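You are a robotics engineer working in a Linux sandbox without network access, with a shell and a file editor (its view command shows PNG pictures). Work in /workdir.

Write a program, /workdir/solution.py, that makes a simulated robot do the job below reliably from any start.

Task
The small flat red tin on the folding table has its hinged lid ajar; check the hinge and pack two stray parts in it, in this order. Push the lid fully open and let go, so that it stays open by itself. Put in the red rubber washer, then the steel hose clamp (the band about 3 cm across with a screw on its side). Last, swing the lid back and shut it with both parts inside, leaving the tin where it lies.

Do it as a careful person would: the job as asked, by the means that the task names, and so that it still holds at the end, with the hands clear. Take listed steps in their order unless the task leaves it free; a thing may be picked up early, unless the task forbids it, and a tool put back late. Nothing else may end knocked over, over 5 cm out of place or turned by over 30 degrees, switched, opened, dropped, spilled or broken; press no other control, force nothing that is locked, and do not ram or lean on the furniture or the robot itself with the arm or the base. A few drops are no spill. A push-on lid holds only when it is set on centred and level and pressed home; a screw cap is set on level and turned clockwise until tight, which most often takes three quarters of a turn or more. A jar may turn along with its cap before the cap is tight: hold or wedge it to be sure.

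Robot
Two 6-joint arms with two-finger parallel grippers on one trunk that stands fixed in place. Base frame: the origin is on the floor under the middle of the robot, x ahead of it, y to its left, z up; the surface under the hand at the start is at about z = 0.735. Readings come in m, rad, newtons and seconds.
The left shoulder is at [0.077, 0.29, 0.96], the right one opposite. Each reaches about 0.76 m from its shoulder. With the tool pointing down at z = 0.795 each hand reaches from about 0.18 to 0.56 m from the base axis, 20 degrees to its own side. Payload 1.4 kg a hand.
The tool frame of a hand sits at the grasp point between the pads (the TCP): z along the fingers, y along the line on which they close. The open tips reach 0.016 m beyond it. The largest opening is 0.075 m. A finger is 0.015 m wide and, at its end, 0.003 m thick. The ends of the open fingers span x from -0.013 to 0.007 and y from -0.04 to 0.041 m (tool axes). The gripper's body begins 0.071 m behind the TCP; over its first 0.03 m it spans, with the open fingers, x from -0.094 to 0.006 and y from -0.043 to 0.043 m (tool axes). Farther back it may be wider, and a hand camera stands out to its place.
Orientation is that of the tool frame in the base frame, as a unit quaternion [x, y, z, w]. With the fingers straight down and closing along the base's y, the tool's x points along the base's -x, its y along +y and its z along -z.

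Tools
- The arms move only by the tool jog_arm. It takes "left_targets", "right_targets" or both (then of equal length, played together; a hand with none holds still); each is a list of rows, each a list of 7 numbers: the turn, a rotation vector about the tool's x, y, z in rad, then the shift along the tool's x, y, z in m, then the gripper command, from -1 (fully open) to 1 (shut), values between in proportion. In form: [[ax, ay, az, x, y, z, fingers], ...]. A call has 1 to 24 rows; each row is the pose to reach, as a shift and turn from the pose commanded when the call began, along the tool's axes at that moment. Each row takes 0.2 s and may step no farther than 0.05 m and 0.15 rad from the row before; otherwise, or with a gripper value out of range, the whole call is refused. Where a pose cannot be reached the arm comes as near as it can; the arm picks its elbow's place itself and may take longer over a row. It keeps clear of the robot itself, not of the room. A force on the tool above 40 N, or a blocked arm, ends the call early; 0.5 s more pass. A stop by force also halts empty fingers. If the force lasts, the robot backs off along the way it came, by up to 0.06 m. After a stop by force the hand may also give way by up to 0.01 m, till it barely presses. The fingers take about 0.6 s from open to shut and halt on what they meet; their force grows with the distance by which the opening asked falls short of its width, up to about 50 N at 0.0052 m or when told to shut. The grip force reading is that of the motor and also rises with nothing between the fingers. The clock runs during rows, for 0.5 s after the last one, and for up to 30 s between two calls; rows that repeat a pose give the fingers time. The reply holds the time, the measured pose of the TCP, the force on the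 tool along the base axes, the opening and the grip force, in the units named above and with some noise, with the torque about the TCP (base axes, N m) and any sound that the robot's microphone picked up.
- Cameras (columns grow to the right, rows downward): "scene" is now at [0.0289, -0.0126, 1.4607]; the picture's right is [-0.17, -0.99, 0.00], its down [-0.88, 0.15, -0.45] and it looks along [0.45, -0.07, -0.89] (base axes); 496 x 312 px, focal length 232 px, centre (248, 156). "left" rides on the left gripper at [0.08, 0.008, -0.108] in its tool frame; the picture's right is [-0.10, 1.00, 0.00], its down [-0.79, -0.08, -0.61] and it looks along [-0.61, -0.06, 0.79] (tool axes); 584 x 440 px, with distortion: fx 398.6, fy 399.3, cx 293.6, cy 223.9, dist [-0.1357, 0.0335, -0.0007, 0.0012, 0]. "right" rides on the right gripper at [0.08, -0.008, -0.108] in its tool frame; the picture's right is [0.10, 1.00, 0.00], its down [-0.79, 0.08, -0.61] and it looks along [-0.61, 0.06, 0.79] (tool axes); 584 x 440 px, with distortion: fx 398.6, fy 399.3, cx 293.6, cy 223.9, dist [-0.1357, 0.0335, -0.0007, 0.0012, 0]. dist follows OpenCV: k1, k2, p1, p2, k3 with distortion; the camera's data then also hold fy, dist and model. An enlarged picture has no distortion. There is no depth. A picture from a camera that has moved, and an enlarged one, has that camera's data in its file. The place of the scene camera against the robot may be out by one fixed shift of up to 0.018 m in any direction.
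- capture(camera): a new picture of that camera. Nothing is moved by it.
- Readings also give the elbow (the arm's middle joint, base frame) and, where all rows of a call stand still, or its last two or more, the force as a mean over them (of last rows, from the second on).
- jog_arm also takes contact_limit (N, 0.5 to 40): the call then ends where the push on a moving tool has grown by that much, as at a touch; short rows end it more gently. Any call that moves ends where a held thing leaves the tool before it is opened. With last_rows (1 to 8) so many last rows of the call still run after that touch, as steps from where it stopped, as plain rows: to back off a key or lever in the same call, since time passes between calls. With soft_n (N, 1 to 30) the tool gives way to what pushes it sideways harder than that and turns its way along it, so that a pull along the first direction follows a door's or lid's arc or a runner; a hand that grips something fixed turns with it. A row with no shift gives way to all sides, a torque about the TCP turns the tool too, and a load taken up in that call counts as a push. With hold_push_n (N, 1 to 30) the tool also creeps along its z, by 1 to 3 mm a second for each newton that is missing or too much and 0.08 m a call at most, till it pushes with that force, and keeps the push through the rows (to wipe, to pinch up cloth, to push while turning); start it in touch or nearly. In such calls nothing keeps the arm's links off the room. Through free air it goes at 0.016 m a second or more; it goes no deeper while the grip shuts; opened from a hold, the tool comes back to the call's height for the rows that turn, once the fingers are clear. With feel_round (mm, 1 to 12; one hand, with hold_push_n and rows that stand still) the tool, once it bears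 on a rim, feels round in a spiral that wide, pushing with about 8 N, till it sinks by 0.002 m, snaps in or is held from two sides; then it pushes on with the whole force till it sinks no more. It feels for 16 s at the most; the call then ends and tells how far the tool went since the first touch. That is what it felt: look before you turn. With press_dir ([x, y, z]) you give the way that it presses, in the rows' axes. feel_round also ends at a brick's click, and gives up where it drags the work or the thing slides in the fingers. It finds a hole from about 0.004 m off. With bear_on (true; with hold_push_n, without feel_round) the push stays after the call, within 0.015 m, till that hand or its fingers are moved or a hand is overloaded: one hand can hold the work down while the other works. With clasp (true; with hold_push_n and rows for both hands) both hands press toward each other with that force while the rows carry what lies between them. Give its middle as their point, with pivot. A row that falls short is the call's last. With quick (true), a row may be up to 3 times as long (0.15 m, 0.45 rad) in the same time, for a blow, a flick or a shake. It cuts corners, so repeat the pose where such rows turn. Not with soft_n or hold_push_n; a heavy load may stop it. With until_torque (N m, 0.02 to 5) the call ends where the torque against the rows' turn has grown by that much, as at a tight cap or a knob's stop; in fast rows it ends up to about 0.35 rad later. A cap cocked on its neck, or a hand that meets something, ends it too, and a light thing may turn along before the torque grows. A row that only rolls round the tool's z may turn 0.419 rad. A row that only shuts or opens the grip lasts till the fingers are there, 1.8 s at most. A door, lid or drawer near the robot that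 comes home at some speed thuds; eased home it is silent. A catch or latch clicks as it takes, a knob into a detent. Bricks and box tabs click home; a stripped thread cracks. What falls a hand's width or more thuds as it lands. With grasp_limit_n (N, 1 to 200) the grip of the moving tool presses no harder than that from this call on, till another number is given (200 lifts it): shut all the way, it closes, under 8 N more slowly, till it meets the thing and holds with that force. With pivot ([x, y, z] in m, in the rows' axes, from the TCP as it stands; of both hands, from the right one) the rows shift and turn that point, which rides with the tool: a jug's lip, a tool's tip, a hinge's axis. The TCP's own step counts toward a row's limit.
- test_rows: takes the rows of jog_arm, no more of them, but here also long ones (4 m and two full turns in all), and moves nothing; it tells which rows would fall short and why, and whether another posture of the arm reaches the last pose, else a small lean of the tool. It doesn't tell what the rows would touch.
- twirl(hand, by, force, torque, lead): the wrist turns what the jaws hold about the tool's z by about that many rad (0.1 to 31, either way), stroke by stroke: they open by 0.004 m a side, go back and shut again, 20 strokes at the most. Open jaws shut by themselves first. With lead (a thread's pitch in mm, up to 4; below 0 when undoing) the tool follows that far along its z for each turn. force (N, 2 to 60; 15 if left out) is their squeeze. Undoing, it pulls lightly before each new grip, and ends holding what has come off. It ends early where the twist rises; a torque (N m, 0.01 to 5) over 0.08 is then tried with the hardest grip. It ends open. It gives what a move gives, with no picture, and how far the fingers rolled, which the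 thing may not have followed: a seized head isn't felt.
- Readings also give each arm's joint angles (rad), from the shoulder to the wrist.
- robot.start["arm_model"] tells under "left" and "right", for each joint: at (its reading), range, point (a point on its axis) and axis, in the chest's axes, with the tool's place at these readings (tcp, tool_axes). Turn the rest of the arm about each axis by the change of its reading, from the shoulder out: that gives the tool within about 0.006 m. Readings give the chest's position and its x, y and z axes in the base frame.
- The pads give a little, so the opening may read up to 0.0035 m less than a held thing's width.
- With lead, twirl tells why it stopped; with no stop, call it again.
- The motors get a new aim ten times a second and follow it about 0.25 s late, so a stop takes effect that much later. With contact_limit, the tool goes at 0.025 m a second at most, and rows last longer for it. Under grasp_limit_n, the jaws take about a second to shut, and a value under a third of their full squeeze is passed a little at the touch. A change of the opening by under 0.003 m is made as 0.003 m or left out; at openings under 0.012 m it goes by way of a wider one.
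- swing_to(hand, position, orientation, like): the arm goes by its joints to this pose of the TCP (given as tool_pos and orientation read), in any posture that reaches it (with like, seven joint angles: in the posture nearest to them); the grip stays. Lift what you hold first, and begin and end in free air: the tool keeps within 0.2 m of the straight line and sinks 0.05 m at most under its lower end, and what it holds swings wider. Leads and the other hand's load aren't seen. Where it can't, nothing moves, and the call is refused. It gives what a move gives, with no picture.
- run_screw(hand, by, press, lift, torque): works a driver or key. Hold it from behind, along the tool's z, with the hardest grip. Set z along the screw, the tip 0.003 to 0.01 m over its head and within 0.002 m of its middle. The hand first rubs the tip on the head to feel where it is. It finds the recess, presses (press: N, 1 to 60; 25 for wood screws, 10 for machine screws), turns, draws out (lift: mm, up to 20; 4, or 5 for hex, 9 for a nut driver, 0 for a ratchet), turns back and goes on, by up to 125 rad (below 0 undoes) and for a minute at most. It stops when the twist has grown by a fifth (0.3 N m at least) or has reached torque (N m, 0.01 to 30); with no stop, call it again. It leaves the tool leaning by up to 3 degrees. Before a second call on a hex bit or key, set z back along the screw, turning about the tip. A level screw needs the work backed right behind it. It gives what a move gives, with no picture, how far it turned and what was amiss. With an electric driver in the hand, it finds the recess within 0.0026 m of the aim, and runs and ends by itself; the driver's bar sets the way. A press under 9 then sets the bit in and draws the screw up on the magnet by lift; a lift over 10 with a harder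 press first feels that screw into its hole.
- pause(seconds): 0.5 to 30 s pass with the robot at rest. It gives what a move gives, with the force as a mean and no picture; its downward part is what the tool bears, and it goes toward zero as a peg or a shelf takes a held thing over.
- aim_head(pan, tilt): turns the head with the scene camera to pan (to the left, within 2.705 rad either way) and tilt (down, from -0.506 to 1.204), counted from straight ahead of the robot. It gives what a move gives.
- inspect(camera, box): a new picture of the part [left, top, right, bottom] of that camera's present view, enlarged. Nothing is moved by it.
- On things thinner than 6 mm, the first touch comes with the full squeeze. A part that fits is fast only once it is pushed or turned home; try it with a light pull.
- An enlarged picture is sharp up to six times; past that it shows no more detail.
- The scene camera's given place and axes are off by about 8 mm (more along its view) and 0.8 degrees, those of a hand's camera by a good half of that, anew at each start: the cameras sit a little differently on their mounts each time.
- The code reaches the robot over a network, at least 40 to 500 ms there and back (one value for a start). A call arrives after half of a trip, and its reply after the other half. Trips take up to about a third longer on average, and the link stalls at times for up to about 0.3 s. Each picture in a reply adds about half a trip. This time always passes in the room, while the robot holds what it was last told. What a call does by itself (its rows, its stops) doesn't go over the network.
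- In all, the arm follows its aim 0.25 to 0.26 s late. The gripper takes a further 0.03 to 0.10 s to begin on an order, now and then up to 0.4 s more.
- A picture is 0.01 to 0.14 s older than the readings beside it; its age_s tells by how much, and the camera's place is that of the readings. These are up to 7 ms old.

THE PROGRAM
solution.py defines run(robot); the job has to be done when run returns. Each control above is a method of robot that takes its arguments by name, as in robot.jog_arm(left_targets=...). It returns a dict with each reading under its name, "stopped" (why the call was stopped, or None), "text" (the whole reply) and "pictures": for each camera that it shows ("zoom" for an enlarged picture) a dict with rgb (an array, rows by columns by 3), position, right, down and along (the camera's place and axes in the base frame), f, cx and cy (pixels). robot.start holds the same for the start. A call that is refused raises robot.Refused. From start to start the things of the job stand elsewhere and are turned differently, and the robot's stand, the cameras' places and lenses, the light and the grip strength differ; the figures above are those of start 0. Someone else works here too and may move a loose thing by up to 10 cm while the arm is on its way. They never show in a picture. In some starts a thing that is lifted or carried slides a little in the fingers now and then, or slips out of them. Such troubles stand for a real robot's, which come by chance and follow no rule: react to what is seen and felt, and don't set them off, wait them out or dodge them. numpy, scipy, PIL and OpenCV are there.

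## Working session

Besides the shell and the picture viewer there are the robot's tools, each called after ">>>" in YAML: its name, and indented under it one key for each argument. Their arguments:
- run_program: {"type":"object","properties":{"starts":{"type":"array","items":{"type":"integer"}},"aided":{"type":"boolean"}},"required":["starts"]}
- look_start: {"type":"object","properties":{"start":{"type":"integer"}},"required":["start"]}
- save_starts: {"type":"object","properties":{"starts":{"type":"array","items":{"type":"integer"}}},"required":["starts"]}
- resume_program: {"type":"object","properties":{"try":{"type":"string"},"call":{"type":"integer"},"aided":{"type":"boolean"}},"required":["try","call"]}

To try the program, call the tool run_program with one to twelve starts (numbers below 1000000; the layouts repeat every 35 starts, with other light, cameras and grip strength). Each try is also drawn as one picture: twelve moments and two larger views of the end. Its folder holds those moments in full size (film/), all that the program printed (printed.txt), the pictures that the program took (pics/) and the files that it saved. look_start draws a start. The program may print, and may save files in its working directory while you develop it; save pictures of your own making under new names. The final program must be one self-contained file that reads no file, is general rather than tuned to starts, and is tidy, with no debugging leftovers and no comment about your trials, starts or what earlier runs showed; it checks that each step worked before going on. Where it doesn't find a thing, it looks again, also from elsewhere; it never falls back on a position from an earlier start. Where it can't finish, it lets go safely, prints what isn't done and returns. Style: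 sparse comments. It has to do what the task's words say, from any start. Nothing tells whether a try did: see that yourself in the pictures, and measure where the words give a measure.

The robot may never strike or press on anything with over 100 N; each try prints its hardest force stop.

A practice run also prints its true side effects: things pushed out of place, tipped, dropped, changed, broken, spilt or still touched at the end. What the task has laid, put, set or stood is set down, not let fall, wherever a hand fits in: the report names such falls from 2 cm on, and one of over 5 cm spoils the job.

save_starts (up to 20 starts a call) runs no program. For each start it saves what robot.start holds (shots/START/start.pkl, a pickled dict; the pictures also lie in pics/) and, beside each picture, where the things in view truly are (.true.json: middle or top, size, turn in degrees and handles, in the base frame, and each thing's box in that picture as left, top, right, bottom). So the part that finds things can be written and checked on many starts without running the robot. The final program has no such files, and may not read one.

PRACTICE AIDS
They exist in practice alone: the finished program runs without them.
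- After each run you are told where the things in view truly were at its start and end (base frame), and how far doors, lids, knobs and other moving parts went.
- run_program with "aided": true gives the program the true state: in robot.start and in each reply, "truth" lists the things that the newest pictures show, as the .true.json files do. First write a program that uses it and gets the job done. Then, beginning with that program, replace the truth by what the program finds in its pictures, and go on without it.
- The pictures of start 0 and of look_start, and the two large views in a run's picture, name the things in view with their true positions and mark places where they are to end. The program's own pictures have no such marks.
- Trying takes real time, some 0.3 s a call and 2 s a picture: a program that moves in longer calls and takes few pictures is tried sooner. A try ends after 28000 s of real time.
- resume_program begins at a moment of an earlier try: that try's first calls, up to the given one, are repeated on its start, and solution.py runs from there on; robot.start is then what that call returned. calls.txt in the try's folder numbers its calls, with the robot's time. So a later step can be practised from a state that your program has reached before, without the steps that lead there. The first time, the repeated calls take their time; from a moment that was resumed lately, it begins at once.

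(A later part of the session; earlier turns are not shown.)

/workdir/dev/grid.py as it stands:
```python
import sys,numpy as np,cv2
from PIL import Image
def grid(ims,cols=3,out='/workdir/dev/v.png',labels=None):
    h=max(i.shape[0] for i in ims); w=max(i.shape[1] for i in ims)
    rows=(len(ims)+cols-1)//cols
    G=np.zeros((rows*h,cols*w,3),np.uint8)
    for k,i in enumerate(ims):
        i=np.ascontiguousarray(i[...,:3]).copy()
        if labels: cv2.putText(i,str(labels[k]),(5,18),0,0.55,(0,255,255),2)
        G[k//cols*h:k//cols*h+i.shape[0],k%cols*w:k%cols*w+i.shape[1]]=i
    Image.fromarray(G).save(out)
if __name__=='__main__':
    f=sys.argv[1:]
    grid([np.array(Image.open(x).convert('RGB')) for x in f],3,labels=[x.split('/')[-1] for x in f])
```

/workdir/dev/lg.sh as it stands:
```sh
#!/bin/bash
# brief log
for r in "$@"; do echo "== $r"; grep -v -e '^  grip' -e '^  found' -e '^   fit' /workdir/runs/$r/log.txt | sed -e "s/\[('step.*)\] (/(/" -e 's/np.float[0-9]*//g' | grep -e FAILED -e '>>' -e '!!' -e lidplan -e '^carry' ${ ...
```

```bash
cd /workdir; cat dev/src/02_model.py; cat dev/src/03_parts.py
```

```text
# ---------------------------------------------------------------- pictures and calibration

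@dataclass
class View:
    camera: str
    rgb: np.ndarray
    position: np.ndarray
    axes: np.ndarray
    lens: np.ndarray
    dist: np.ndarray
    hidden: np.ndarray = None

    @staticmethod
    def of(camera, picture):
        axes = Rotation.from_matrix(np.c_[picture["right"], picture["down"], picture["along"]]).as_matrix()
        lens = np.array([[picture["f"], 0, picture["cx"]], [0, picture.get("fy", picture["f"]), picture["cy"]], [0, 0, 1]])
        return View(camera, np.asarray(picture["rgb"]), np.array(picture["position"], float), axes, lens,
                    np.array(picture.get("dist", np.zeros(5)), float))

    def depth(self, points):
        return (points - self.position) @ self.axes[:, 2]

    def project(self, points):
        seen = (points - self.position) @ self.axes
        x, y = np.moveaxis(np.clip(seen[..., :2] / np.maximum(seen[..., 2:], 1e-3), -1.6, 1.6), -1, 0)
        k1, k2, p1, p2, k3 = self.dist
        r = x * x + y * y
        gain = 1 + r * (k1 + r * (k2 + r * k3))
        bent = np.stack([x * gain + 2 * p1 * x * y + p2 * (r + 2 * x * x),
                         y * gain + 2 * p2 * x * y + p1 * (r + 2 * y * y)], -1)
        return bent * np.diag(self.lens)[:2] + self.lens[:2, 2]

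    def on_plane(self, pixel, z):
        flat = cv2.undistortPoints(np.array([[pixel]], float), self.lens, self.dist).ravel()
        ray = self.axes @ np.r_[flat, 1]
        return self.position + ray * (z - self.position[2]) / min(ray[2], -0.05)

    def shows(self, pixels):
        return sample(~self.hidden * 1.0, pixels) > 0.99


def sample(image, pixels):
    return map_coordinates(image, [pixels[..., 1], pixels[..., 0]], order=1)


def balanced(rgb, blur):
    image = cv2.GaussianBlur(rgb.astype(np.float32), (0, 0), blur)
    some = image[::4, ::4].reshape(-1, 3)
    grey = some[(some.max(1) < 245) & (some.min(1) > 60) & (some.max(1) < 1.35 * some.min(1))]
    return image / np.median(grey / grey.mean(1)[:, None], 0) if len(grey) > 50 else image


def redness(image):
    """Each pixel's red chroma, and from 0 to 1 whether it is red paint rather than a red glow in a shadow."""
    chroma = image[..., 0] - 2 * image[..., 1] + image[..., 2]
    share = chroma / (image[..., 0] + image[..., 1] + 12)
    return chroma, np.clip(np.minimum(10 * share - 0.5, np.maximum(10 * share - 2.4, chroma / 10 - 0.9)), 0, 1)


def fingertip_offset(view):
    """The shift of a hand camera (given in tool axes) that puts the open fingers where its picture shows them."""
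    strokes = []
    for s in (-1, 1):
        y, edge = s * WIDEST / 2, [s * (WIDEST / 2 + finger_thickness(d)) for d in (0.002, 0.024)]
        strokes += [([0.0065, edge[0], TIP - 0.002], [0.0065, edge[1], TIP - 0.024], 14, [0, s, 0]),
                    ([0.0065, y + s * 0.0006, TIP], [0.0065, y + s * 0.0022, TIP], 3, UP),
                    ([0.0045, y, TIP], [-0.0032, y, TIP], 6, UP),
                    ([-0.0051, y, TIP - 0.001], [-0.0183, y, TIP - 0.016], 12, [-1, 0, 0])]
    points = np.vstack([np.linspace(a, b, n) for a, b, n, _ in strokes])
    pixels = view.project(points)
    tangent = view.project(points + np.vstack([[np.subtract(b, a) / 20] * n for a, b, n, _ in strokes])) - pixels
    outward = view.project(points + np.vstack([[out] * n for *_, n, out in strokes]) * 0.001) - pixels
    normal = tangent[:, ::-1] * [1, -1] / norm(tangent)[:, None]
    normal *= np.sign(dot(outward, normal))[:, None]
    grey = cv2.GaussianBlur(view.rgb.astype(np.float32).mean(2), (0, 0), 0.7)
    tried = pixels + np.mgrid[-34:35, -34:35].reshape(2, -1).T[:, None]
    step = np.clip(np.log((sample(grey, tried + 2 * normal) + 15) / (sample(grey, tried - 2 * normal) + 15)), -0.3, 0.6)
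    near = np.vstack([tried[step[:, half].sum(1).argmax(), half] for half in np.split(np.arange(len(points)), 2)])
    across = near[:, None] + normal[:, None] * np.linspace(-3, 3, 25)[:, None]
    slope = sample(grey, across + 0.6 * normal[:, None]) - sample(grey, across - 0.6 * normal[:, None])
    found, good = across[np.arange(len(points)), slope.argmax(1)], slope.max(1) > 8
    fit = least_squares(lambda shift: good * dot(view.project(points - shift) - found, normal), np.zeros(3),
                        loss="cauchy", f_scale=0.7, x_scale=0.001)
    return fit.x if (good & (np.abs(fit.fun) < 1)).mean() > 0.8 else None


def outline(view, tin):
    """Points on the tin's silhouette, as weights of its corners, and their outward normals in the picture."""
    corners = view.project(tin.corners()).astype(np.float32)
    split = len(BODY_POINTS)
    hulls = [cv2.convexHull(corners[a:b], returnPoints=False)[:, 0] + a for a, b in [(0, split), (split, None)]]
    weights, normals = [], []
    for hull, other in (hulls, hulls[::-1]):
        ahead = np.roll(hull, -1)
        side = corners[ahead] - corners[hull]
        run = np.r_[0, np.cumsum(norm(side))]
        at = np.arange(0, run[-1], max(run[-1] / 110, 3))
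        k = np.searchsorted(run, at, side="right") - 1
        share = ((at - run[k]) / norm(side[k]))[:, None]
        weight = np.eye(len(corners))[hull[k]] * (1 - share) + np.eye(len(corners))[ahead[k]] * share
        normal = side[k, ::-1] * [1, -1] / norm(side[k])[:, None]
        free = [all(cv2.pointPolygonTest(corners[other], tuple(map(float, p + out * n)), True) < most
                    for out, most in [(0, 0.0), (3, -2.0)]) for p, n in zip(weight @ corners, normal)]
        weights.append(weight[free])
        normals.append(normal[free])
    return np.vstack(weights), np.vstack(normals)


def red_edges(red, pixels, normals, reach):
    """Where red paint ends along each normal, and a weight: low where red bleeds into a dark shadow, 0 for no edge."""
    offsets = np.arange(-reach - 3, reach + 6.1, 0.5)
    across = pixels[:, None] + normals[:, None] * offsets[:, None]
    chroma, paint = sample(red[0], across), sample(red[1], across)
    slope = chroma[:, 5:-13] - chroma[:, 7:-11]
    weight = (slope > 2.5) * (paint[:, 1:-17] > 0.6) * np.where(paint[:, 12:-6] < 0.4, 1, 0.3 * (paint[:, 18:] < 0.4))
    weight[:, 1:-1] *= (slope[:, 1:-1] >= slope[:, :-2]) & (slope[:, 1:-1] >= slope[:, 2:])
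    i, j = np.arange(len(pixels)), (slope * weight**2)[:, 1:-1].argmax(1) + 1
    a, b, c = slope[i, j - 1], slope[i, j], slope[i, j + 1]
    between = (weight[i, j] > 0) * 0.25 * (a - c) / (a - 2 * b + c - 1e-6)
    return pixels + normals * (offsets[j + 6] + between)[:, None], weight[i, j]


def red_patches(view, red):
    """A third-size picture: 1 where red, 0 where not, in between where an arm hides the table."""
    patches = np.where(view.hidden, 0.4, red[1]).astype(np.float32)
    return cv2.resize(patches, None, fx=1 / 3, fy=1 / 3, interpolation=cv2.INTER_AREA)


def match_silhouette(view, patches, tin, reach):
    """How well the tin's silhouette covers red and is edged by other colours, and at what shift in pixels."""
    corners = (view.project(tin.corners()) - 1) / 3
    low = corners.min(0).astype(int) - 5
    size = corners.max(0).astype(int) + 6 - low
    shape = np.zeros(size[::-1], np.float32)
    for part in np.split(np.int32((corners - low) * 16), [len(BODY_POINTS)]):
        cv2.fillConvexPoly(shape, cv2.convexHull(part), 1, shift=4)
    border = cv2.dilate(shape, np.ones((9, 9))) - shape
    reach = int(reach / 3)
    window = cv2.warpAffine(patches, np.c_[np.eye(2), reach - low], tuple(map(int, size + 2 * reach)), borderValue=0.4)
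    score = cv2.matchTemplate(window, shape / shape.sum() - border / border.sum(), cv2.TM_CCORR)
    _, best, _, at = cv2.minMaxLoc(score)
    return best, (np.array(at) - reach) * 3.0


class Model:
    """A Kalman filter over the errors of both arms and the head camera, and the tin's pose."""
    # An arm: joint offsets, shift and turn of its shoulder, turn and shift of its camera.
    ARM_SPREAD = np.r_[np.array([0.3, 0.3, 0.6, 3.6, 3.0, 2.4]) * DEG, np.repeat([0.01, 0.7 * DEG, 0.4 * DEG, 0.004], 3)]
    SLOTS = {"left": np.arange(18), "right": np.arange(18, 36), "scene": np.arange(36, 42), "tin": np.arange(42, 46)}

    def __init__(self, start):
        self.forget()
        self.mounts = {}
        for name in SIDES:
            view, (p, R) = View.of(name, start["pictures"][name]), read_pose(start, name)
            self.mounts[name] = R.T @ (view.position - p), R.T @ view.axes

    def forget(self):
        self.state = np.zeros(46)
        self.spread = np.diag(np.r_[self.ARM_SPREAD, self.ARM_SPREAD, [0.016] * 3, [0.8 * DEG] * 3, [1.0] * 4] ** 2)

    @property
    def tin(self):
        return Tin(*self.state[self.SLOTS["tin"]])

    def doubt_tin(self, shift, yaw, lid):
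        self.spread[self.SLOTS["tin"], self.SLOTS["tin"]] += np.array([shift, shift, yaw, lid]) ** 2

    def true_links(self, name, q, state=None):
        errors, base = (self.state if state is None else state)[self.SLOTS[name]], shoulder(SIDES[name])
        p, R, chain = links(SIDES[name], q + errors[:6])
        tilt, shift = turn(errors[9:12]), base + errors[6:9]
        return (p - base) @ tilt.T + shift, tilt @ R, (chain - base) @ tilt.T + shift

    def joints(self, name, p, R):
        errors, base = self.state[self.SLOTS[name]], shoulder(SIDES[name])
        tilt = turn(errors[9:12])
        return joints_for(SIDES[name], (p - base - errors[6:9]) @ tilt + base, tilt.T @ R) - errors[:6]

    def balls(self, name, q):
        return arm_balls(*self.true_links(name, q))

    def corrected(self, view, state=None):
        errors = (self.state if state is None else state)[self.SLOTS[view.camera]]
        if view.camera == "scene":
            return replace(view, position=view.position + errors[:3], axes=view.axes @ turn(errors[3:]))
        place, axes = self.mounts[view.camera]
        R = view.axes @ axes.T
        p, R, _ = self.true_links(view.camera, joints_for(SIDES[view.camera], view.position - R @ place, R), state)
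        twist = turn(errors[12:15])
        return replace(view, position=p + R @ (TIP * UP + twist @ (place + errors[15:] - TIP * UP)), axes=R @ twist @ axes)

    def learn_mount(self, views):
        name = views[0].camera
        place, axes = self.mounts[name]
        offset = fingertip_offset(replace(views[0], position=place, axes=axes, rgb=np.max([v.rgb for v in views], 0)))
        if offset is not None:
            slots = self.SLOTS[name][15:]
            gain = self.spread[:, slots] @ np.linalg.inv(self.spread[np.ix_(slots, slots)] + np.eye(3) * 0.0007**2)
            self.state = self.state + gain @ (offset - self.state[slots])
            self.spread = self.spread - gain @ self.spread[slots]
        return offset is not None

    def fit(self, view, red, guess, shift):
        """Fit the tin's outline, starting from a guess shifted in the picture: share matched, state, spread."""
        slack = np.repeat([0.003 * norm(self.corrected(view).position - guess.origin), 0.15 * DEG], 3)
        prior = np.r_[self.state, np.zeros(6)]
        prior[self.SLOTS["tin"][2]] += 2 * np.pi * round((guess.yaw - self.tin.yaw) / (2 * np.pi))
        stiffness = np.diag(np.r_[np.zeros(46), slack**-2])
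        stiffness[:46, :46] = np.linalg.inv(self.spread)
        x = prior.copy()
        x[self.SLOTS["tin"]] = guess.x, guess.y, guess.yaw, guess.lid
        free = np.r_[self.SLOTS[view.camera], self.SLOTS["tin"], 46:52]

        def setting(x):
            seen = self.corrected(view, x)
            seen = replace(seen, position=seen.position + x[46:49], axes=seen.axes @ turn(x[49:]))
            return seen, Tin(*x[self.SLOTS["tin"]])

        def pixels_at(x):
            seen, tin = setting(x)
            return seen.project(weights @ tin.corners())

        for reach in (0, 14, 10, 7, 5, 3, 3):
            weights, normals = outline(*setting(x))
            pixels = pixels_at(x)
            found, good = red_edges(red, pixels, normals, reach) if reach else (pixels + shift, 1)
            shown = view.shows(found + 3 * normals) & view.shows(found - 3 * normals)
            if shown.sum() < 40:
                return 0.0, None, None
            slopes = np.zeros((len(pixels), 52))
            slopes[:, free] = np.array([dot(pixels_at(x + step) - pixels, normals) for step in np.eye(52)[free] * 1e-5]).T / 1e-5
            miss, step = dot(found - pixels, normals), np.zeros(52)
            for scale in (2.0, 1.0, 0.5, 0.25):
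                left = miss - slopes @ step
                trust = good * shown / (1 + (left / max(scale * reach, 0.7)) ** 2) if reach else shown / 50
                information = stiffness + slopes.T @ (slopes * trust[:, None])
                step = np.linalg.solve(information, slopes.T @ (trust * miss) - stiffness @ (x - prior))
            x = x + step
        matched = ((good > 0) & (good * (miss - slopes @ step) ** 2 < 1.5))[shown].mean()
        plausible = (x - prior) @ stiffness @ (x - prior) < 45
        return matched * plausible, x[:46], np.linalg.inv(information)[:46, :46]

    def accept(self, view, red, guesses):
        """Take the best fit, if it is good enough, and give the share that it matched. A shut tin looks alike both ways round."""
        fits = [(*self.fit(view, red, guess, shift), np.cos(guess.yaw - self.tin.yaw)) for guess, shift in guesses]
        matched, state, spread, _ = max(fits, key=lambda fit: fit[0] + 0.02 * fit[3], default=(0.0,) * 4)
        if matched < 0.6:
            return 0.0
        self.state, self.spread = np.r_[state[:-1], np.clip(state[-1], 0, FULLY_OPEN)], spread
        return matched

    def track_tin(self, view):
        """Update from a picture of the tin near where it is believed to be."""
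        seen, red, tin = self.corrected(view), redness(balanced(view.rgb, 0.8)), self.tin
        patches, doubt = red_patches(view, red), 2 * np.sqrt(self.spread[-1, -1])
        lids = [tin.lid] + [lid for lid in np.arange(0, 131, 10) * DEG if abs(lid - tin.lid) < doubt]
        matches = [(*match_silhouette(seen, patches, replace(tin, lid=lid), 110), lid) for lid in lids]
        matches.sort(key=lambda match: -match[0])
        return self.accept(view, red, [(replace(tin, lid=lid), shift) for _, shift, lid in matches[:2]])

    def search_tin(self, view, lids):
        """Try every red patch of the right size as the tin, turned any way."""
        seen, red = self.corrected(view), redness(balanced(view.rgb, 0.8))
        patches = red_patches(view, red)
        thick = cv2.morphologyEx(np.uint8(patches > 0.6), cv2.MORPH_OPEN, np.ones((3, 3), np.uint8))
        _, _, boxes, middles = cv2.connectedComponentsWithStats(thick)
        matches = []
        for box, middle in zip(boxes[1:], middles[1:] * 3 + 1):
            spot = seen.on_plane(middle, TABLE + 0.025)
            scale = seen.lens[0, 0] / seen.depth(spot)
            if box[4] * 9 / scale**2 < 0.002 or norm(spot[:2]) > 0.7:
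                continue
            for yaw, lid in product(np.arange(0, 360, 10) * DEG, lids):
                score, shift = match_silhouette(seen, patches, Tin(*spot[:2], yaw, lid), 0.08 * scale)
                matches.append((score, Tin(*seen.on_plane(middle + shift, spot[2])[:2], yaw, lid)))
        guesses = []
        for _, tin in sorted(matches, key=lambda match: -match[0]):
            if len(guesses) < 6 and all(norm(tin.corners() - other.corners()).max() > 0.035 for other, _ in guesses):
                guesses.append((tin, np.zeros(2)))
        before = self.spread.copy()
        self.doubt_tin(1.0, 4.0, 1.0)
        matched = self.accept(view, red, guesses)
        if not matched:
            self.spread = before
        return matched
# ---------------------------------------------------------------- finding the parts

CELL = 0.0005


def overhead(view, points):
    """The picture as it falls on a grid of points, and where it shows them."""
    pixels = view.project(points).astype(np.float32)
    shown = cv2.remap(np.uint8(~view.hidden), pixels, None, cv2.INTER_NEAREST) > 0
    return cv2.remap(balanced(view.rgb, 0.6), pixels, None, cv2.INTER_LINEAR, borderMode=cv2.BORDER_REPLICATE), shown


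def level_grid(middle, half, cell):
    steps = np.arange(-round(half / cell), round(half / cell) + 1) * cell
    return middle + np.stack(np.meshgrid(steps, steps, [0.0], indexing="ij"), -1)[:, :, 0]


def edge_field(image):
    """Edge normals as complex numbers of twice their angle, of near unit size in light and shadow alike."""
    dx, dy = np.gradient(np.log(cv2.GaussianBlur(image, (0, 0), 0.8) + 20), axis=(0, 1))
    slope = dx + 1j * dy
    return (slope**2).sum(-1) / ((np.abs(slope) ** 2).sum(-1) + 0.02**2)


def edge_match(field, points, normals):
    """For each middle, how well edges run through these points (complex, in metres) across these normals."""
    kernel = np.zeros((101, 101), complex)
    cells = np.round(np.array([points.real, points.imag]) / CELL).astype(int) + 50
    np.add.at(kernel, tuple(np.clip(cells, 0, 100)), normals**2 / len(points))
    return cv2.filter2D(field.real, -1, kernel.real.astype(np.float32)) + cv2.filter2D(field.imag, -1, kernel.imag.astype(np.float32))


def ring_map(view, part, middle, half):
    """How much each point round the middle looks like the part lying there: grid, score, edges."""
    grid = level_grid(middle + part.height * UP, half, CELL)
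    image, shown = overhead(view, grid)
    field = edge_field(image) * shown
    eye = view.position - middle
    foot, ring = part.height * complex(*eye[:2]) / eye[2], np.exp(2j * np.pi * np.arange(120) / 120)
    near = ring[(ring / foot).real > 0.2 / abs(foot)]
    far = ring[np.abs(part.bore * ring + foot) < part.bore - 0.001]
    arcs = [(0, part.radius, ring), (0, part.bore, ring[::2]), (foot, part.radius, near[::2]), (foot, part.bore, far[::2])]
    score = edge_match(field, np.concatenate([at + r * arc for at, r, arc in arcs]), np.concatenate([arc for *_, arc in arcs]))
    if part.red:
        distance = norm(level_grid(np.zeros(3), part.radius, CELL))
        face = np.float32(np.abs(distance - (part.radius + part.bore) / 2) < (part.radius - part.bore) / 3)
        score *= cv2.filter2D(redness(image)[1], -1, face / face.sum())
    return grid, score, field


def housing_match(field, part, at):
    """How plainly a screw housing sticks out of the ring at this cell, and which way."""
    side, across = np.linspace(part.radius + 0.001, part.reach - 0.0015, 10), np.linspace(-0.006, 0.006, 14)
    points = np.r_[side + 0.0068j, side - 0.0068j, part.reach - 0.0012 + 1j * across]
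    turns = np.exp(1j * np.arange(0, 360, 5) * DEG)[:, None]
    cells = turns * points / CELL + complex(*at)
    found = map_coordinates(field, [cells.real, cells.imag], order=1)
    score = (found / (turns * np.repeat([1j, 1], [20, 14])) ** 2).real.mean(1)
    return score.max(), np.angle(turns[score.argmax(), 0])


def sightings(view, part, middle, half):
    """The likeliest places of the part in a calibrated view, as (score, place, facing), the best first."""
    grid, score, _ = ring_map(view, part, middle, half + 0.02)
    peaks = np.argwhere((score == cv2.dilate(score, np.ones((21, 21)))) & (score > 0.15))
    found = []
    for peak in sorted(peaks, key=lambda peak: -score[tuple(peak)])[:8]:
        close, fine, field = ring_map(view, part, grid[tuple(peak)] - part.height * UP, 0.034)
        at = np.array(np.unravel_index(fine[52:-52, 52:-52].argmax(), (len(fine) - 104,) * 2)) + 52
        housing, facing = housing_match(field, part, at) if part.reach > part.radius else (fine[tuple(at)], 0.0)
        found.append((0.65 * fine[tuple(at)] + 0.35 * housing, close[tuple(at)] - part.height * UP, facing))
    return sorted(found, key=lambda sighting: -sighting[0])


class Ground:
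    """A map of the table within reach: where it is bare, and how high other things on it may stand."""
    CELL = 0.002
    GRID = level_grid(np.array([0.45, 0.0, TABLE]), 0.45, CELL)

    def __init__(self):
        self.colours = np.full(self.GRID.shape, np.nan)
        self.eye = self.levels = self.clutter = self.bare = None

    def add(self, view, tin):
        hidden, hull = np.uint8(view.hidden), cv2.convexHull(np.int32(view.project(tin.corners())))
        cv2.polylines(cv2.fillConvexPoly(hidden, hull, 1), [hull], True, 1, 7)
        image, shown = overhead(replace(view, hidden=hidden > 0), self.GRID)
        self.colours[shown], self.eye = image[shown], view.position

    def smoothed(self, mask, gaps, specks):
        """The mask with gaps up to one width filled, and then without specks up to another."""
        for operation, width in [(cv2.MORPH_CLOSE, gaps), (cv2.MORPH_OPEN, specks)]:
            disc = cv2.getStructuringElement(cv2.MORPH_ELLIPSE, (int(width / self.CELL) | 1,) * 2)
            mask = cv2.morphologyEx(np.uint8(mask), operation, disc)
        return mask

    def classify(self, parts=()):
        seen = np.isfinite(self.colours[..., 0])
        colours = np.nan_to_num(self.colours) + 1
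        light = colours.mean(-1) / np.percentile(colours.mean(-1)[seen], 85)
        tint = 1 - colours.min(-1) / colours.max(-1)
        bare = seen & (light > 0.55) & (tint < 0.25)
        for part in parts:
            under = norm(self.GRID - part.place) < part.reach + 0.008
            seen, bare = seen & ~under, bare | under
        # Shadows on the table are warm in tone and never quite black.
        cold = colours[..., 0] < 1.07 * colours[..., 2]
        dark = cv2.medianBlur(np.uint8(seen & ((light < 0.15) | (light < 0.42) & cold)), 3)
        things = dark | cv2.medianBlur(np.uint8(seen & (tint > 0.55) & (colours.max(-1) > 70)), 3)
        wide, boxes = self.beyond(self.smoothed(things, 0.03, 0.04)), self.beyond(self.smoothed(dark, 0.08, 0.04))
        # A box's rim stands nearer to the camera than its picture falls on the table.
        rims = self.at(boxes, self.eye + (self.GRID - self.eye) / (1 - 0.05 / (self.eye[2] - TABLE))) - 0.005
        self.levels = [(0.012, self.beyond(self.smoothed(things, 0.01, 0))), (0.05, np.min([wide, boxes, rims], 0))]
        self.clutter = np.min([wide, boxes, self.beyond(self.smoothed(things, 0.024, 0.028))], 0)
        self.bare = -self.beyond(self.smoothed(bare, 0.01, 0))

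    def beyond(self, mask):
        return self.CELL * (distance_transform_edt(mask == 0) - distance_transform_edt(mask))

    def at(self, field, points):
        cells = np.moveaxis((np.atleast_2d(points) - self.GRID[0, 0])[..., :2] / self.CELL, -1, 0)
        return map_coordinates(field, cells, order=1, mode="nearest").reshape(np.shape(points)[:-1])

    def clearance(self, points):
        gaps = [np.array([self.at(field, points), points[..., 2] - TABLE - height]) for height, field in self.levels]
        return np.min([np.hypot(*np.maximum(gap, 0)) + np.minimum(gap.max(0), 0) for gap in gaps], 0)
```

```bash
cd /workdir; ls runs | tail -12; EXTRA='press\|check' dev/lg.sh 025_start26 | head -60; cat dev/hook.py; cat dev/t11.py
```

```text
024_start39
024_start40
024_start42
024_start52
025_start19
025_start24
025_start25
025_start26
025_start29
025_start30
025_start36
025_start73
== 025_start26
check t=32 call 18 (0.3722 -0.1325 yaw -5.8 lid 44.4) TRUE (0.3750 -0.1340 yaw -5.1 lid 45.0) n [-42 244   3] t0 h [-92 124   4] t0
check t=58 call 30 (0.3804 -0.1302 yaw -5.0 lid 44.3) TRUE (0.3750 -0.1340 yaw -5.1 lid 45.0) n [-42 244   3] t0 h [-92 124   4] t0
check t=58 call 31 (0.3805 -0.1302 yaw -5.0 lid 44.3) TRUE (0.3750 -0.1340 yaw -5.1 lid 45.0) n [-42 244   3] t0 h [-92 124   4] t0
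lidplan 44->130 c19.1 P r [21 65] lean31@ -57 x@-175 H l [-18   0] lean38@ 159 x@  68
  !! call 41 heard: thud
  >> tin moved [ 19.  -10.    2.9] call 41 ['go_in', 'glide', 'follow', 'follow', 'jog']
  >> tin moved [ 2.  -1.   1.1] call 42 ['settle', 'glide', 'follow', 'follow', 'jog']
  >> tin moved [2.  0.  0.6] call 47 ['g', 'press', 'follow', 'follow', 'jog']
  press left 4.5 [ 2.3 -4.4 10.9] (0.3990 -0.1450 yaw -0.6 lid -0.0) n [-47 258   3] t0 h [-105  142    4] t0
FAILED 47 Failed('the hand did not come to rest on the tin') (0.3990 -0.1450 yaw -0.6 lid -0.0) n [-47 258   3] t0 h [-105  142    4] t0
  >> tin moved [-32.  36.  -4.] call 49 ['back_off', 'glide', 'follow', 'follow', 'jog']
check t=110 call 52 (0.3739 -0.1132 yaw -4.3 lid 0.8) TRUE (0.3670 -0.1090 yaw -4.6 lid -0.0) n [-30 220   3] t0 h [-80 101   4] t0
carry hose clamp c1.2 right z [-0.03  0.17 -0.98] y [-0.98 -0.17  0.  ] [-0.98 -0.17  0.  ] to [-75. 150.   0.]
  press right 1.6 [ 0.4 -0.7  3.1] (0.3670 -0.1090 yaw -4.6 lid -0.0) n [-30 220   3] t0 h [-80 101   4] t0
check t=150 call 80 (0.3716 -0.1068 yaw -4.2 lid 0.4) TRUE (0.3670 -0.1090 yaw -4.6 lid -0.0) n [-30 220   3] t0 h [-73 151   4] t0
lidplan 0->130 c188.1 P r [ 44 149] lean39@ -66 x@-156 H l [-4 -4] lean32@ 169 x@  52
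FAILED 85 Failed('there is no room for the hands at the lid') (0.3670 -0.1090 yaw -4.6 lid -0.0) n [-30 220   3] t0 h [-73 151   4] t0
check t=150 call 86 (0.3709 -0.1064 yaw -4.2 lid 0.1) TRUE (0.3670 -0.1090 yaw -4.6 lid -0.0) n [-30 220   3] t0 h [-73 151   4] t0
lidplan 0->130 c188.0 P r [ 43 224] lean32@ -83 x@-173 H l [-10   0] lean36@ 154 x@  43
FAILED 91 Failed('there is no room for the hands at the lid') (0.3670 -0.1090 yaw -4.6 lid -0.0) n [-30 220   3] t0 h [-73 151   4] t0
check t=150 call 92 (0.3705 -0.1062 yaw -4.2 lid 0.1) TRUE (0.3670 -0.1090 yaw -4.6 lid -0.0) n [-30 220   3] t0 h [-73 151   4] t0
lidplan 0->130 c183.7 P r [ 41 129] lean36@ -92 x@-178 H l [-30   0] lean50@ 105 x@  21
FAILED 97 Failed('there is no room for the hands at the lid') (0.3670 -0.1090 yaw -4.6 lid -0.0) n [-30 220   3] t0 h [-73 151   4] t0
check t=150 call 98 (0.3702 -0.1061 yaw -4.2 lid 0.0) TRUE (0.3670 -0.1090 yaw -4.6 lid -0.0) n [-30 220   3] t0 h [-73 151   4] t0
lidplan 0->130 c177.1 P r [-41 190] lean34@-102 x@-178 H l [21 -1] lean55@  70 x@ 157
FAILED 103 Failed('there is no room for the hands at the lid') (0.3670 -0.1090 yaw -4.6 lid -0.0) n [-30 220   3] t0 h [-73 151   4] t0
check t=150 call 104 (0.3700 -0.1061 yaw -4.2 lid 0.0) TRUE (0.3670 -0.1090 yaw -4.6 lid -0.0) n [-30 220   3] t0 h [-73 151   4] t0
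lidplan 0->130 c186.4 P r [ 45 206] lean32@ -86 x@-169 H l [-14 -13] lean34@ 152 x@  38
FAILED 109 Failed('there is no room for the hands at the lid') (0.3670 -0.1090 yaw -4.6 lid -0.0) n [-30 220   3] t0 h [-73 151   4] t0
check t=150 call 110 (0.3697 -0.1060 yaw -4.1 lid 0.0) TRUE (0.3670 -0.1090 yaw -4.6 lid -0.0) n [-30 220   3] t0 h [-73 151   4] t0
lidplan 0->130 c184.3 P r [45 41] lean43@ -87 x@-171 H l [-19   0] lean41@ 118 x@  23
FAILED 115 Failed('there is no room for the hands at the lid') (0.3670 -0.1090 yaw -4.6 lid -0.0) n [-30 220   3] t0 h [-73 151   4] t0
check t=150 call 116 (0.3696 -0.1060 yaw -4.2 lid 0.0) TRUE (0.3670 -0.1090 yaw -4.6 lid -0.0) n [-30 220   3] t0 h [-73 151   4] t0
lidplan 0->130 c185.3 P r [ 42 354] lean21@ -94 x@-179 H l [-36 -14] lean36@ 154 x@  73
FAILED 121 Failed('there is no room for the hands at the lid') (0.3670 -0.1090 yaw -4.6 lid -0.0) n [-30 220   3] t0 h [-73 151   4] t0
check t=150 call 122 (0.3694 -0.1060 yaw -4.1 lid 0.0) TRUE (0.3670 -0.1090 yaw -4.6 lid -0.0) n [-30 220   3] t0 h [-73 151   4] t0
lidplan 0->130 c182.3 P r [-24 171] lean36@-118 x@ 174 H l [28  0] lean52@  70 x@ 153
FAILED 127 Failed('there is no room for the hands at the lid') (0.3670 -0.1090 yaw -4.6 lid -0.0) n [-30 220   3] t0 h [-73 151   4] t0
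check t=150 call 128 (0.3693 -0.1059 yaw -4.1 lid 0.0) TRUE (0.3670 -0.1090 yaw -4.6 lid -0.0) n [-30 220   3] t0 h [-73 151   4] t0
lidplan 0->130 c189.0 P r [ 10 128] lean36@ -94 x@ 180 H l [-28   0] lean52@ 105 x@  17
FAILED 133 Failed('there is no room for the hands at the lid') (0.3670 -0.1090 yaw -4.6 lid -0.0) n [-30 220   3] t0 h [-73 151   4] t0
import pickle, time, traceback
class Rec:
    def __init__(s, robot):
        s._r=robot; s.start=robot.start; s.Refused=robot.Refused; s.log=[('start',{},dict(robot.start))]; s.T={}; s.last=robot.start; s._t(robot.start)
    def _t(s,o):
        for t in o.get('truth') or []: s.T[t['name']]=t
    def __getattr__(s,n):
        def f(**k):
            o=getattr(s._r,n)(**k); s.log.append((n,k,{a:b for a,b in o.items() if a!='pictures'})); s._t(o)
            for line in (o.get('text') or '').split('\n'):
                if 'short by' in line or 'sound' in line or 'heard' in line: LOG('  !! call',len(s.log)-1,line[:200])
            if o.get('stopped'): LOG('  !! stopped',len(s.log)-1,o['stopped'])
            if 'red tin lid' in s.T and 'hose clamp tin' in s.T:
                c=s.tin(); c0=s.__dict__.get('c0',c); d=np.array([(c.x-c0.x)*1e3,(c.y-c0.y)*1e3,(np.degrees(c.yaw-c0.yaw)+180)%360-180])
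                if np.abs(d).max()>1.6: LOG('  >> tin moved',np.round(d,1),'call',len(s.log)-1,[f.name for f in traceback.extract_stack()[-6:-1]])
                s.c0=c
            if 'time_s' in o and 'left_tool_pos' in o: s.last=o
            return o
        return f
    def note(s,n,**k): s.log.append((n,k,{}))
    def tin(s):
        l=s.T['red tin lid']; t=s.T['hose clamp tin']
        return Tin(t['centre'][0],t['centre'][1],np.arctan2(-l['axis'][1],-l['axis'][0]),np.radians(l['now']))
    def save(s): pickle.dump(s.log,open('rec.pkl','wb'))
def ts(t): return '(%.4f %.4f yaw %.1f lid %.1f)'%(t.x,t.y,(np.degrees(t.yaw)+180)%360-180,np.degrees(t.lid))
def vd(v): return dict(v.__dict__)
_acc=Model.accept
def _accept(self,view,red,guesses):
    ms=[]; f=self.fit
    def g(*a):
        r=f(*a); ms.append(round(float(r[0]),2)); return r
    self.fit=g; ok=_acc(self,view,red,guesses); del self.fit
    LOG('   fit',view.camera,ms,ts(self.tin)); return ok
Model.accept=_accept
def LOG(*a):
    with open('log.txt','a') as f: print(*a,file=f)
class Prior:
    def __init__(s,tin): s.tin=tin; s.edge=tin.corners()[:60,1].min()-0.006
    def clearance(s,P):
        d=P[...,1]-s.edge; z=P[...,2]-TABLE-0.046
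        return np.hypot(np.maximum(d,0),np.maximum(z,0))+np.minimum(np.maximum(d,z),0)
def desc(tin,name,row):
    if row is None: return '-'
    R=tin.axes.T@leaning(row); b=-R[:,2]
    return '%s %s lean%2.0f@%4.0f x@%4.0f'%(name[0],np.round(row[3:]*1e3).astype(int),np.degrees(np.arccos(b[2])),np.degrees(np.arctan2(b[1],b[0])),np.degrees(np.arctan2(R[1,0],R[0,0])))
TN={'washer':'new washer','hose clamp':'hose clamp'}
def wrap(cls,name,after):
    f=getattr(cls,name)
    def g(self,*a,**k):
        o=f(self,*a,**k); after(self,o,*a,**k); return o
    setattr(cls,name,g)
wrap(LidPlan,'best',lambda s,o: LOG('lidplan %.0f->%.0f c%.1f P %s H %s'%(s.first/DEG,s.last/DEG,o[0],desc(s.model.tin,o[1],o[2]),desc(s.model.tin,o[3],o[4]))))
wrap(CarryPlan,'best',lambda s,o,*a: LOG('carry',s.part.name,'c%.1f'%o[0],o[1],'z',np.round(o[2][:,2],2),'y',np.round(o[2][:,1],2),np.round(o[3][1][:,1],2),'to',np.round(s.model.tin.local(o[4])*1e3)))
def state(r):
    if 'red tin lid' not in r.T: return ''
    t=r.tin(); o=ts(t)
    for n in TN.values():
        if n in r.T: o+=' %s %s t%d'%(n[0],np.round(t.local(np.array(r.T[n]['centre']))*1e3).astype(int),r.T[n]['tilt'])
    return o
wrap(Arm,'press',lambda s,o,p,R,f: LOG('  press',s.name,f,np.round((s.pose[0]-p)*1e3,1),state(s.robot)))
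wrap(Arm,'set_opening',lambda s,o,*a,**k: LOG('  grip',s.name,a,o[s.name+'_grip_width'],o[s.name+'_gripper_force']))

OUT=[]
def keep(J,kind,v): OUT.append((kind,vd(v),dict(J.robot.T),J.model.state.copy()))
_sight=sightings; LAST=[]
def sightings(view,part,middle,half):
    o=_sight(view,part,middle,half)
    if half<0.1: LOG('  close look',part.name,[(round(a,2),np.round((b-middle)[:2]*1e3,1).tolist()) for a,b,c in o[:2]])
    return o
_merit=Job.merit
def merit(s,part,score,place):
    m=_merit(s,part,score,place); LAST.append((part.name,round(float(m),2),round(float(score),2),tuple(np.round(s.model.tin.local(place)[:2]*1e3).astype(int).tolist()))); return m
Job.merit=merit
def _found(s,o):
    for p in s.parts:
        L=sorted({l for l in LAST if l[0]==p.name},key=lambda l:-l[1]); me=s.model.tin.local(p.place)[:2]*1e3
        LOG('  found',p.name,'packed' if p.packed else '',[l[1:] for l in L if norm(np.array(l[3])-me)<12][:1],'rival',[l[1:] for l in L if norm(np.array(l[3])-me)>=12][:2])
    LAST.clear()
wrap(Job,'find_parts',_found)
wrap(Job,'check_tin',lambda s,o: LOG('check t=%.0f call %d'%(s.robot.last['time_s'],len(s.robot.log)-1),ts(s.model.tin),'TRUE',state(s.robot)))
_step=Job.step
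def step(s):
    try: _step(s)
    except Exception as e:
        LOG('FAILED',len(s.robot.log)-1,repr(e),[(f.name,f.lineno) for f in traceback.extract_tb(e.__traceback__)[1:]],state(s.robot)); raise
Job.step=step
MOVES=[]; FITS=[]
_follow=Arm.follow
def follow(s,path,pressing=False,**k):
    q0,c0=s.q.copy(),s.command.copy(); h0=s.other.pose[0]
    try: _follow(s,path,pressing,**k)
    finally:
        if s.other.engaged and norm(s.other.pose[0]-h0)>0.0012: LOG('  >> holder moved',np.round((s.other.pose[0]-h0)@s.model.tin.axes*1e3,1),'call',len(s.robot.log)-1)
        o=s.robot.last; MOVES.append(dict(call=len(s.robot.log)-1,name=s.name,q0=q0,c0=c0,path=np.array(path),q=s.q.copy(),c=s.command.copy(),pressing=pressing,F=o[s.name+'_force'],T=o[s.name+'_torque'],who=[f.name for f in traceback.extract_stack()[-6:-1]]))
Arm.follow=follow
_settle=Arm.settle
def settle(s,p,R,*a):
    n=len(MOVES)
    try: _settle(s,p,R,*a)
    finally:
        if len(MOVES)-n>=3: LOG('  settle',s.name,MOVES[n-1]['call'],[np.round((s.model.true_links(s.name,m['q'])[0]-p)*1e3,1).tolist() for m in MOVES[n-1:]])
Arm.settle=settle
_acc2=Model.accept
def _accept2(self,view,red,guesses):
    FITS.append((vd(view),self.state.copy(),self.spread.astype(np.float32),self.mounts,[(g.__dict__,sh) for g,sh in guesses],dict(REC[0].T) if REC else None)); return _acc2(self,view,red,guesses)
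Model.accept=_accept2
REC=[]
_run=run
def run(robot):
    r=Rec(robot); t=time.process_time(); REC.append(r)
    try: _run(r)
    finally: pickle.dump(MOVES,open('moves.pkl','wb')); pickle.dump(FITS,open('fits.pkl','wb')); print('t %.0f cpu %.0f calls %d'%(r.last['time_s'],time.process_time()-t,len(r.log)))
from off import *
import sol, inspect as I
_sf=sol.shortfall
def explain(P,pn,pu,hn,h):
    out=[]
    def sf(v,a,b):
        r=_sf(v,a,b)
        if np.max(r)>0.08: out.append('%s(%.3f/%g)=%.1f'%(I.stack()[1].function[-5:],np.ravel(v)[0],b,np.max(r)))
        return r
    sol.shortfall=sf
    pc,mv=P.rate_pushes(pn,pu[None]); out.append('push %.1f'%pc[0]); hc,stl=P.rate_holds(hn,h[None]); out.append('hold %.1f'%hc[0])
    sol.shortfall=_sf
    a,b=P.model.balls(hn,stl)[0],P.model.balls(pn,mv)[0]; d=norm(b[:,:,None]-a)-BALL_RADII[:,None]-BALL_RADII
    out.append('gap %.0f %s'%(d.min()*1e3,tuple(map(int,np.unravel_index(d.argmin(),d.shape)))))
    return ' '.join(out)
if __name__=='__main__':
  for s in map(int,sys.argv[1:]):
    st,m,T=layout(s); m.state[45]=44*DEG; P=LidPlan(m,Prior(m.tin),[],130*DEG,np.random.default_rng(0)); t=time.time(); c,pn,pu,hn,h=P.best()
    print(s,'c%.1f'%c,desc(m.tin,pn,pu),'H',desc(m.tin,hn,h),explain(P,pn,pu,hn,h),'%.0fs'%(time.time()-t),flush=True)
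```

```bash
cd /workdir; cat dev/off.py; cat dev/t3.py; cat dev/h3.py | head -30; ls runs/025_start26 runs/025_start26/pics | head -50; EXTRA='press\|check\|found' dev/lg.sh 025_start73 | head -50
```

```text
import sys,pickle,json,glob,time; sys.path.insert(0,'/workdir/dev')
from sol import *
np.set_printoptions(suppress=True,linewidth=200,precision=3)
def layout(s):
    st=pickle.load(open(f'/workdir/shots/{s}/start.pkl','rb')); T={}
    for f in glob.glob(f'/workdir/shots/{s}/pics/*.true.json'):
        j=json.load(open(f)); j=j if isinstance(j,list) else [v for v in j.values() if isinstance(v,list)][0]
        for t in j: T[t['name']]=t
    l=T['red tin lid']; t=T['hose clamp tin']; m=Model(st)
    m.state[42:]=[t['centre'][0],t['centre'][1],np.arctan2(-l['axis'][1],-l['axis'][0]),np.radians(l['now'])]
    return st,m,T
def desc(tin,name,row):
    if row is None: return '-'
    R=tin.axes.T@leaning(row); b=-R[:,2]
    return '%s %s lean%2.0f@%4.0f x@%4.0f'%(name[0],np.round(row[3:]*1e3).astype(int),np.degrees(np.arccos(b[2])),np.degrees(np.arctan2(b[1],b[0])),np.degrees(np.arctan2(R[1,0],R[0,0])))
class Prior:
    def __init__(s,tin): s.tin=tin; s.edge=tin.corners()[:60,1].min()-0.006
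    def clearance(s,P):
        d=P[...,1]-s.edge; z=P[...,2]-TABLE-0.046
        return np.hypot(np.maximum(d,0),np.maximum(z,0))+np.minimum(np.maximum(d,z),0)
def parts_of(T):
    ps=new_parts()
    for p,n in zip(ps,['new washer','hose clamp']):
        if n not in T: return None
        p.place=np.r_[T[n]['centre'][:2],TABLE]; p.facing=np.radians(T[n]['yaw'])
    return ps
def new_parts(): return [Part("washer", True, 0.0028, 0.0105, 0.0105, 0.006, 0.039), Part("hose clamp", False, 0.011, 0.012, 0.019, 0.009, 0.047)]
from data import *
for run in sys.argv[1:]:
    D=load(run); g,ps=ground_of(D); st,m,T=layout(int(run.split('start')[1])); tin=D[0][3]; m.state[42:]=[tin.x,tin.y,tin.yaw,tin.lid]; o=run
    for first,last in [(45,130),(130,55)]:
        m.state[45]=first*DEG; c,pn,pu,hn,h=LidPlan(m,g,[],last*DEG,np.random.default_rng(0)).best()
        o+=' | c%.1f P %s H %s'%(c,desc(m.tin,pn,pu),desc(m.tin,hn,h))
    print(o,flush=True)
import pickle,sys,numpy as np,cv2
from sol import *
from grid import grid
def load(run):
    return pickle.load(open(f'/workdir/runs/{run}/fits.pkl','rb'))
def model_of(F):
    m=Model.__new__(Model); m.state=F[1].copy(); m.spread=F[2].astype(float); m.spread=(m.spread+m.spread.T)/2+np.eye(46)*1e-11; m.mounts=F[3]; return m
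def draw(F):
    v=View(**F[0]); m=model_of(F); red=redness(balanced(v.rgb,0.8))
    G=[(Tin(**g),sh) for g,sh in F[4]]
    s=m.accept(v,red,G)
    seen=m.corrected(v); w,n=outline(seen,m.tin); px=seen.project(w@m.tin.corners())
    found,good=red_edges(red,px,n,3)
    im=cv2.resize(v.rgb,None,fx=2,fy=2,interpolation=cv2.INTER_CUBIC)
    for p,f,g in zip(px,found,good):
        cv2.circle(im,tuple(np.int32(p*2+.5)),1,(0,255,255),-1)
        if g>0: cv2.circle(im,tuple(np.int32(f*2+.5)),1,(0,255,0) if g==1 else (0,0,255),-1)
    return im,s
if __name__=='__main__':
    ims=[];L=[]
    for a in sys.argv[1:]:
        run,k=a.split(':'); im,s=draw(load(run)[int(k)]); ims.append(im); L.append('%s %.2f'%(a,s))
    grid(ims,2,labels=L)
runs/025_start26:
calls.txt
film
film.png
fits.pkl
log.txt
moves.pkl
pics
printed.txt
solution.py

runs/025_start26/pics:
000_left.json
000_left.png
000_right.json
000_right.png
000_scene.json
000_scene.png
005_scene.json
005_scene.png
006_zoom.json
006_zoom.png
007_zoom.json
007_zoom.png
010_left.json
010_left.png
012_left.json
012_left.png
015_left.json
015_left.png
017_left.json
017_left.png
020_left.json
020_left.png
023_zoom.json
023_zoom.png
025_right.json
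025_right.png
028_right.json
028_right.png
031_right.json
031_right.png
034_right.json
034_right.png
037_right.json
037_right.png
039_zoom.json
039_zoom.png
040_zoom.json
040_zoom.png
== 025_start73
check t=33 call 18 (0.3823 -0.0842 yaw -4.3 lid 44.8) TRUE (0.3750 -0.0840 yaw -5.1 lid 45.0) n [-28 227   3] t0 h [-26  76   4] t0
check t=57 call 30 (0.3768 -0.0836 yaw -4.7 lid 44.7) TRUE (0.3750 -0.0840 yaw -5.1 lid 45.0) n [-28 227   3] t0 h [-26  76   4] t0
check t=57 call 31 (0.3769 -0.0837 yaw -4.7 lid 44.7) TRUE (0.3750 -0.0840 yaw -5.1 lid 45.0) n [-28 227   3] t0 h [-26  76   4] t0
carry hose clamp c1.7 left z [ 0.  0. -1.] y [0. 1. 0.] [-0.17  0.98  0.  ] to [-30. 150.   0.]
  press left 1.6 [ 0.8 -0.7 -0.8] (0.3750 -0.0840 yaw -5.1 lid 45.0) n [-28 227   3] t0 h [-26  76   4] t0
check t=100 call 58 (0.3770 -0.0832 yaw -4.8 lid 44.6) TRUE (0.3750 -0.0840 yaw -5.1 lid 45.0) n [-28 227   3] t0 h [-36 152   4] t0
lidplan 45->130 c5.3 P r [10  0] lean38@ -62 x@-170 H l [-59 -29] lean45@ 143 x@  89
  press left 4.5 [-0.8  0.4 -1.3] (0.3750 -0.0840 yaw -5.1 lid 44.9) n [-28 227   3] t0 h [-36 152   4] t0
  >> tin moved [1.  4.  2.3] call 85 ['swing_lid', 'push_lid', 'follow', 'follow', 'jog']
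  >> holder moved [ -8.2  13.1 -16.3] call 85
FAILED 85 Failed('the other hand lost its hold on the tin') (0.3770 -0.0800 yaw -2.3 lid 130.0) n [-19 224   3] t0 h [-30 150   4] t0
check t=180 call 93 (0.3757 -0.0786 yaw -1.6 lid 130.0) TRUE (0.3770 -0.0800 yaw -1.7 lid 130.0) n [-17 225   3] t0 h [-29 150   4] t0
carry washer c1.6 right z [ 0.17  0.3  -0.94] y [-0.87  0.5   0.  ] [-1.  0.  0.] to [-24.   2.   4.]
  press right 1.6 [-0.5 -0.5  3. ] (0.3770 -0.0800 yaw -1.7 lid 130.0) n [-17 225   3] t0 h [-29 150   4] t0
check t=234 call 126 (0.3763 -0.0773 yaw -1.7 lid 130.0) TRUE (0.3770 -0.0800 yaw -1.7 lid 130.0) n [-25   1   7] t0 h [-29 150   4] t0
carry hose clamp c2.4 right z [-0.15  0.09 -0.98] y [-0.5  -0.87  0.  ] [-1.  0.  0.] to [24.  2.  4.]
FAILED 137 Failed('the hose clamp is not where it was') (0.3770 -0.0800 yaw -1.7 lid 130.0) n [-25   1   7] t0 h [15 64  4] t0
check t=262 call 140 (0.3763 -0.0771 yaw -1.7 lid 130.0) TRUE (0.3770 -0.0800 yaw -1.7 lid 130.0) n [-25   1   7] t0 h [15 64  4] t0
carry hose clamp c118.7 right z [ 0.13  0.11 -0.98] y [-0.64  0.77  0.  ] [-1.  0.  0.] to [24.  2.  4.]
FAILED 150 Failed('no hand can reach the hose clamp') (0.3770 -0.0800 yaw -1.7 lid 130.0) n [-25   1   7] t0 h [15 64  4] t0
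check t=262 call 151 (0.3763 -0.0770 yaw -1.7 lid 130.0) TRUE (0.3770 -0.0800 yaw -1.7 lid 130.0) n [-25   1   7] t0 h [15 64  4] t0
carry hose clamp c118.9 right z [-0.12  0.32 -0.94] y [-0.94 -0.34  0.  ] [-1.  0.  0.] to [24.  2.  4.]
FAILED 161 Failed('no hand can reach the hose clamp') (0.3770 -0.0800 yaw -1.7 lid 130.0) n [-25   1   7] t0 h [15 64  4] t0
check t=262 call 162 (0.3764 -0.0769 yaw -1.7 lid 129.9) TRUE (0.3770 -0.0800 yaw -1.7 lid 130.0) n [-25   1   7] t0 h [15 64  4] t0
carry hose clamp c119.1 left z [ 0.34 -0.06 -0.94] y [0.17 0.98 0.  ] [ 1. -0.  0.] to [24.  2.  4.]
FAILED 172 Failed('no hand can reach the hose clamp') (0.3770 -0.0800 yaw -1.7 lid 130.0) n [-25   1   7] t0 h [15 64  4] t0
check t=262 call 173 (0.3766 -0.0769 yaw -1.7 lid 129.9) TRUE (0.3770 -0.0800 yaw -1.7 lid 130.0) n [-25   1   7] t0 h [15 64  4] t0
carry hose clamp c119.1 right z [ 0.34  0.06 -0.94] y [-0.17  0.98  0.  ] [-0.94  0.34  0.  ] to [24.  2.  4.]
FAILED 183 Failed('no hand can reach the hose clamp') (0.3770 -0.0800 yaw -1.7 lid 130.0) n [-25   1   7] t0 h [15 64  4] t0
check t=262 call 184 (0.3765 -0.0769 yaw -1.7 lid 129.9) TRUE (0.3770 -0.0800 yaw -1.7 lid 130.0) n [-25   1   7] t0 h [15 64  4] t0
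carry hose clamp c119.1 right z [ 0.32  0.12 -0.94] y [-0.34  0.94  0.  ] [-0.94  0.34  0.  ] to [24.  2.  4.]
FAILED 194 Failed('no hand can reach the hose clamp') (0.3770 -0.0800 yaw -1.7 lid 130.0) n [-25   1   7] t0 h [15 64  4] t0
check t=262 call 195 (0.3766 -0.0768 yaw -1.7 lid 129.9) TRUE (0.3770 -0.0800 yaw -1.7 lid 130.0) n [-25   1   7] t0 h [15 64  4] t0
carry hose clamp c118.9 right z [ 0.13  0.11 -0.98] y [-0.64  0.77  0.  ] [-1.  0.  0.] to [24.  2.  4.]
FAILED 205 Failed('no hand can reach the hose clamp') (0.3770 -0.0800 yaw -1.7 lid 130.0) n [-25   1   7] t0 h [15 64  4] t0
check t=262 call 206 (0.3767 -0.0768 yaw -1.7 lid 129.9) TRUE (0.3770 -0.0800 yaw -1.7 lid 130.0) n [-25   1   7] t0 h [15 64  4] t0
carry hose clamp c118.8 right z [ 0.26  0.22 -0.94] y [-0.64  0.77  0.  ] [-0.98  0.17  0.  ] to [24.  2.  4.]
FAILED 216 Failed('no hand can reach the hose clamp') (0.3770 -0.0800 yaw -1.7 lid 130.0) n [-25   1   7] t0 h [15 64  4] t0
check t=262 call 217 (0.3766 -0.0767 yaw -1.7 lid 129.9) TRUE (0.3770 -0.0800 yaw -1.7 lid 130.0) n [-25   1   7] t0 h [15 64  4] t0
carry hose clamp c119.1 left z [ 0.49 -0.09 -0.87] y [0.17 0.98 0.  ] [0.94 0.34 0.  ] to [24.  2.  4.]
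FAILED 227 Failed('no hand can reach the hose clamp') (0.3770 -0.0800 yaw -1.7 lid 130.0) n [-25   1   7] t0 h [15 64  4] t0
```

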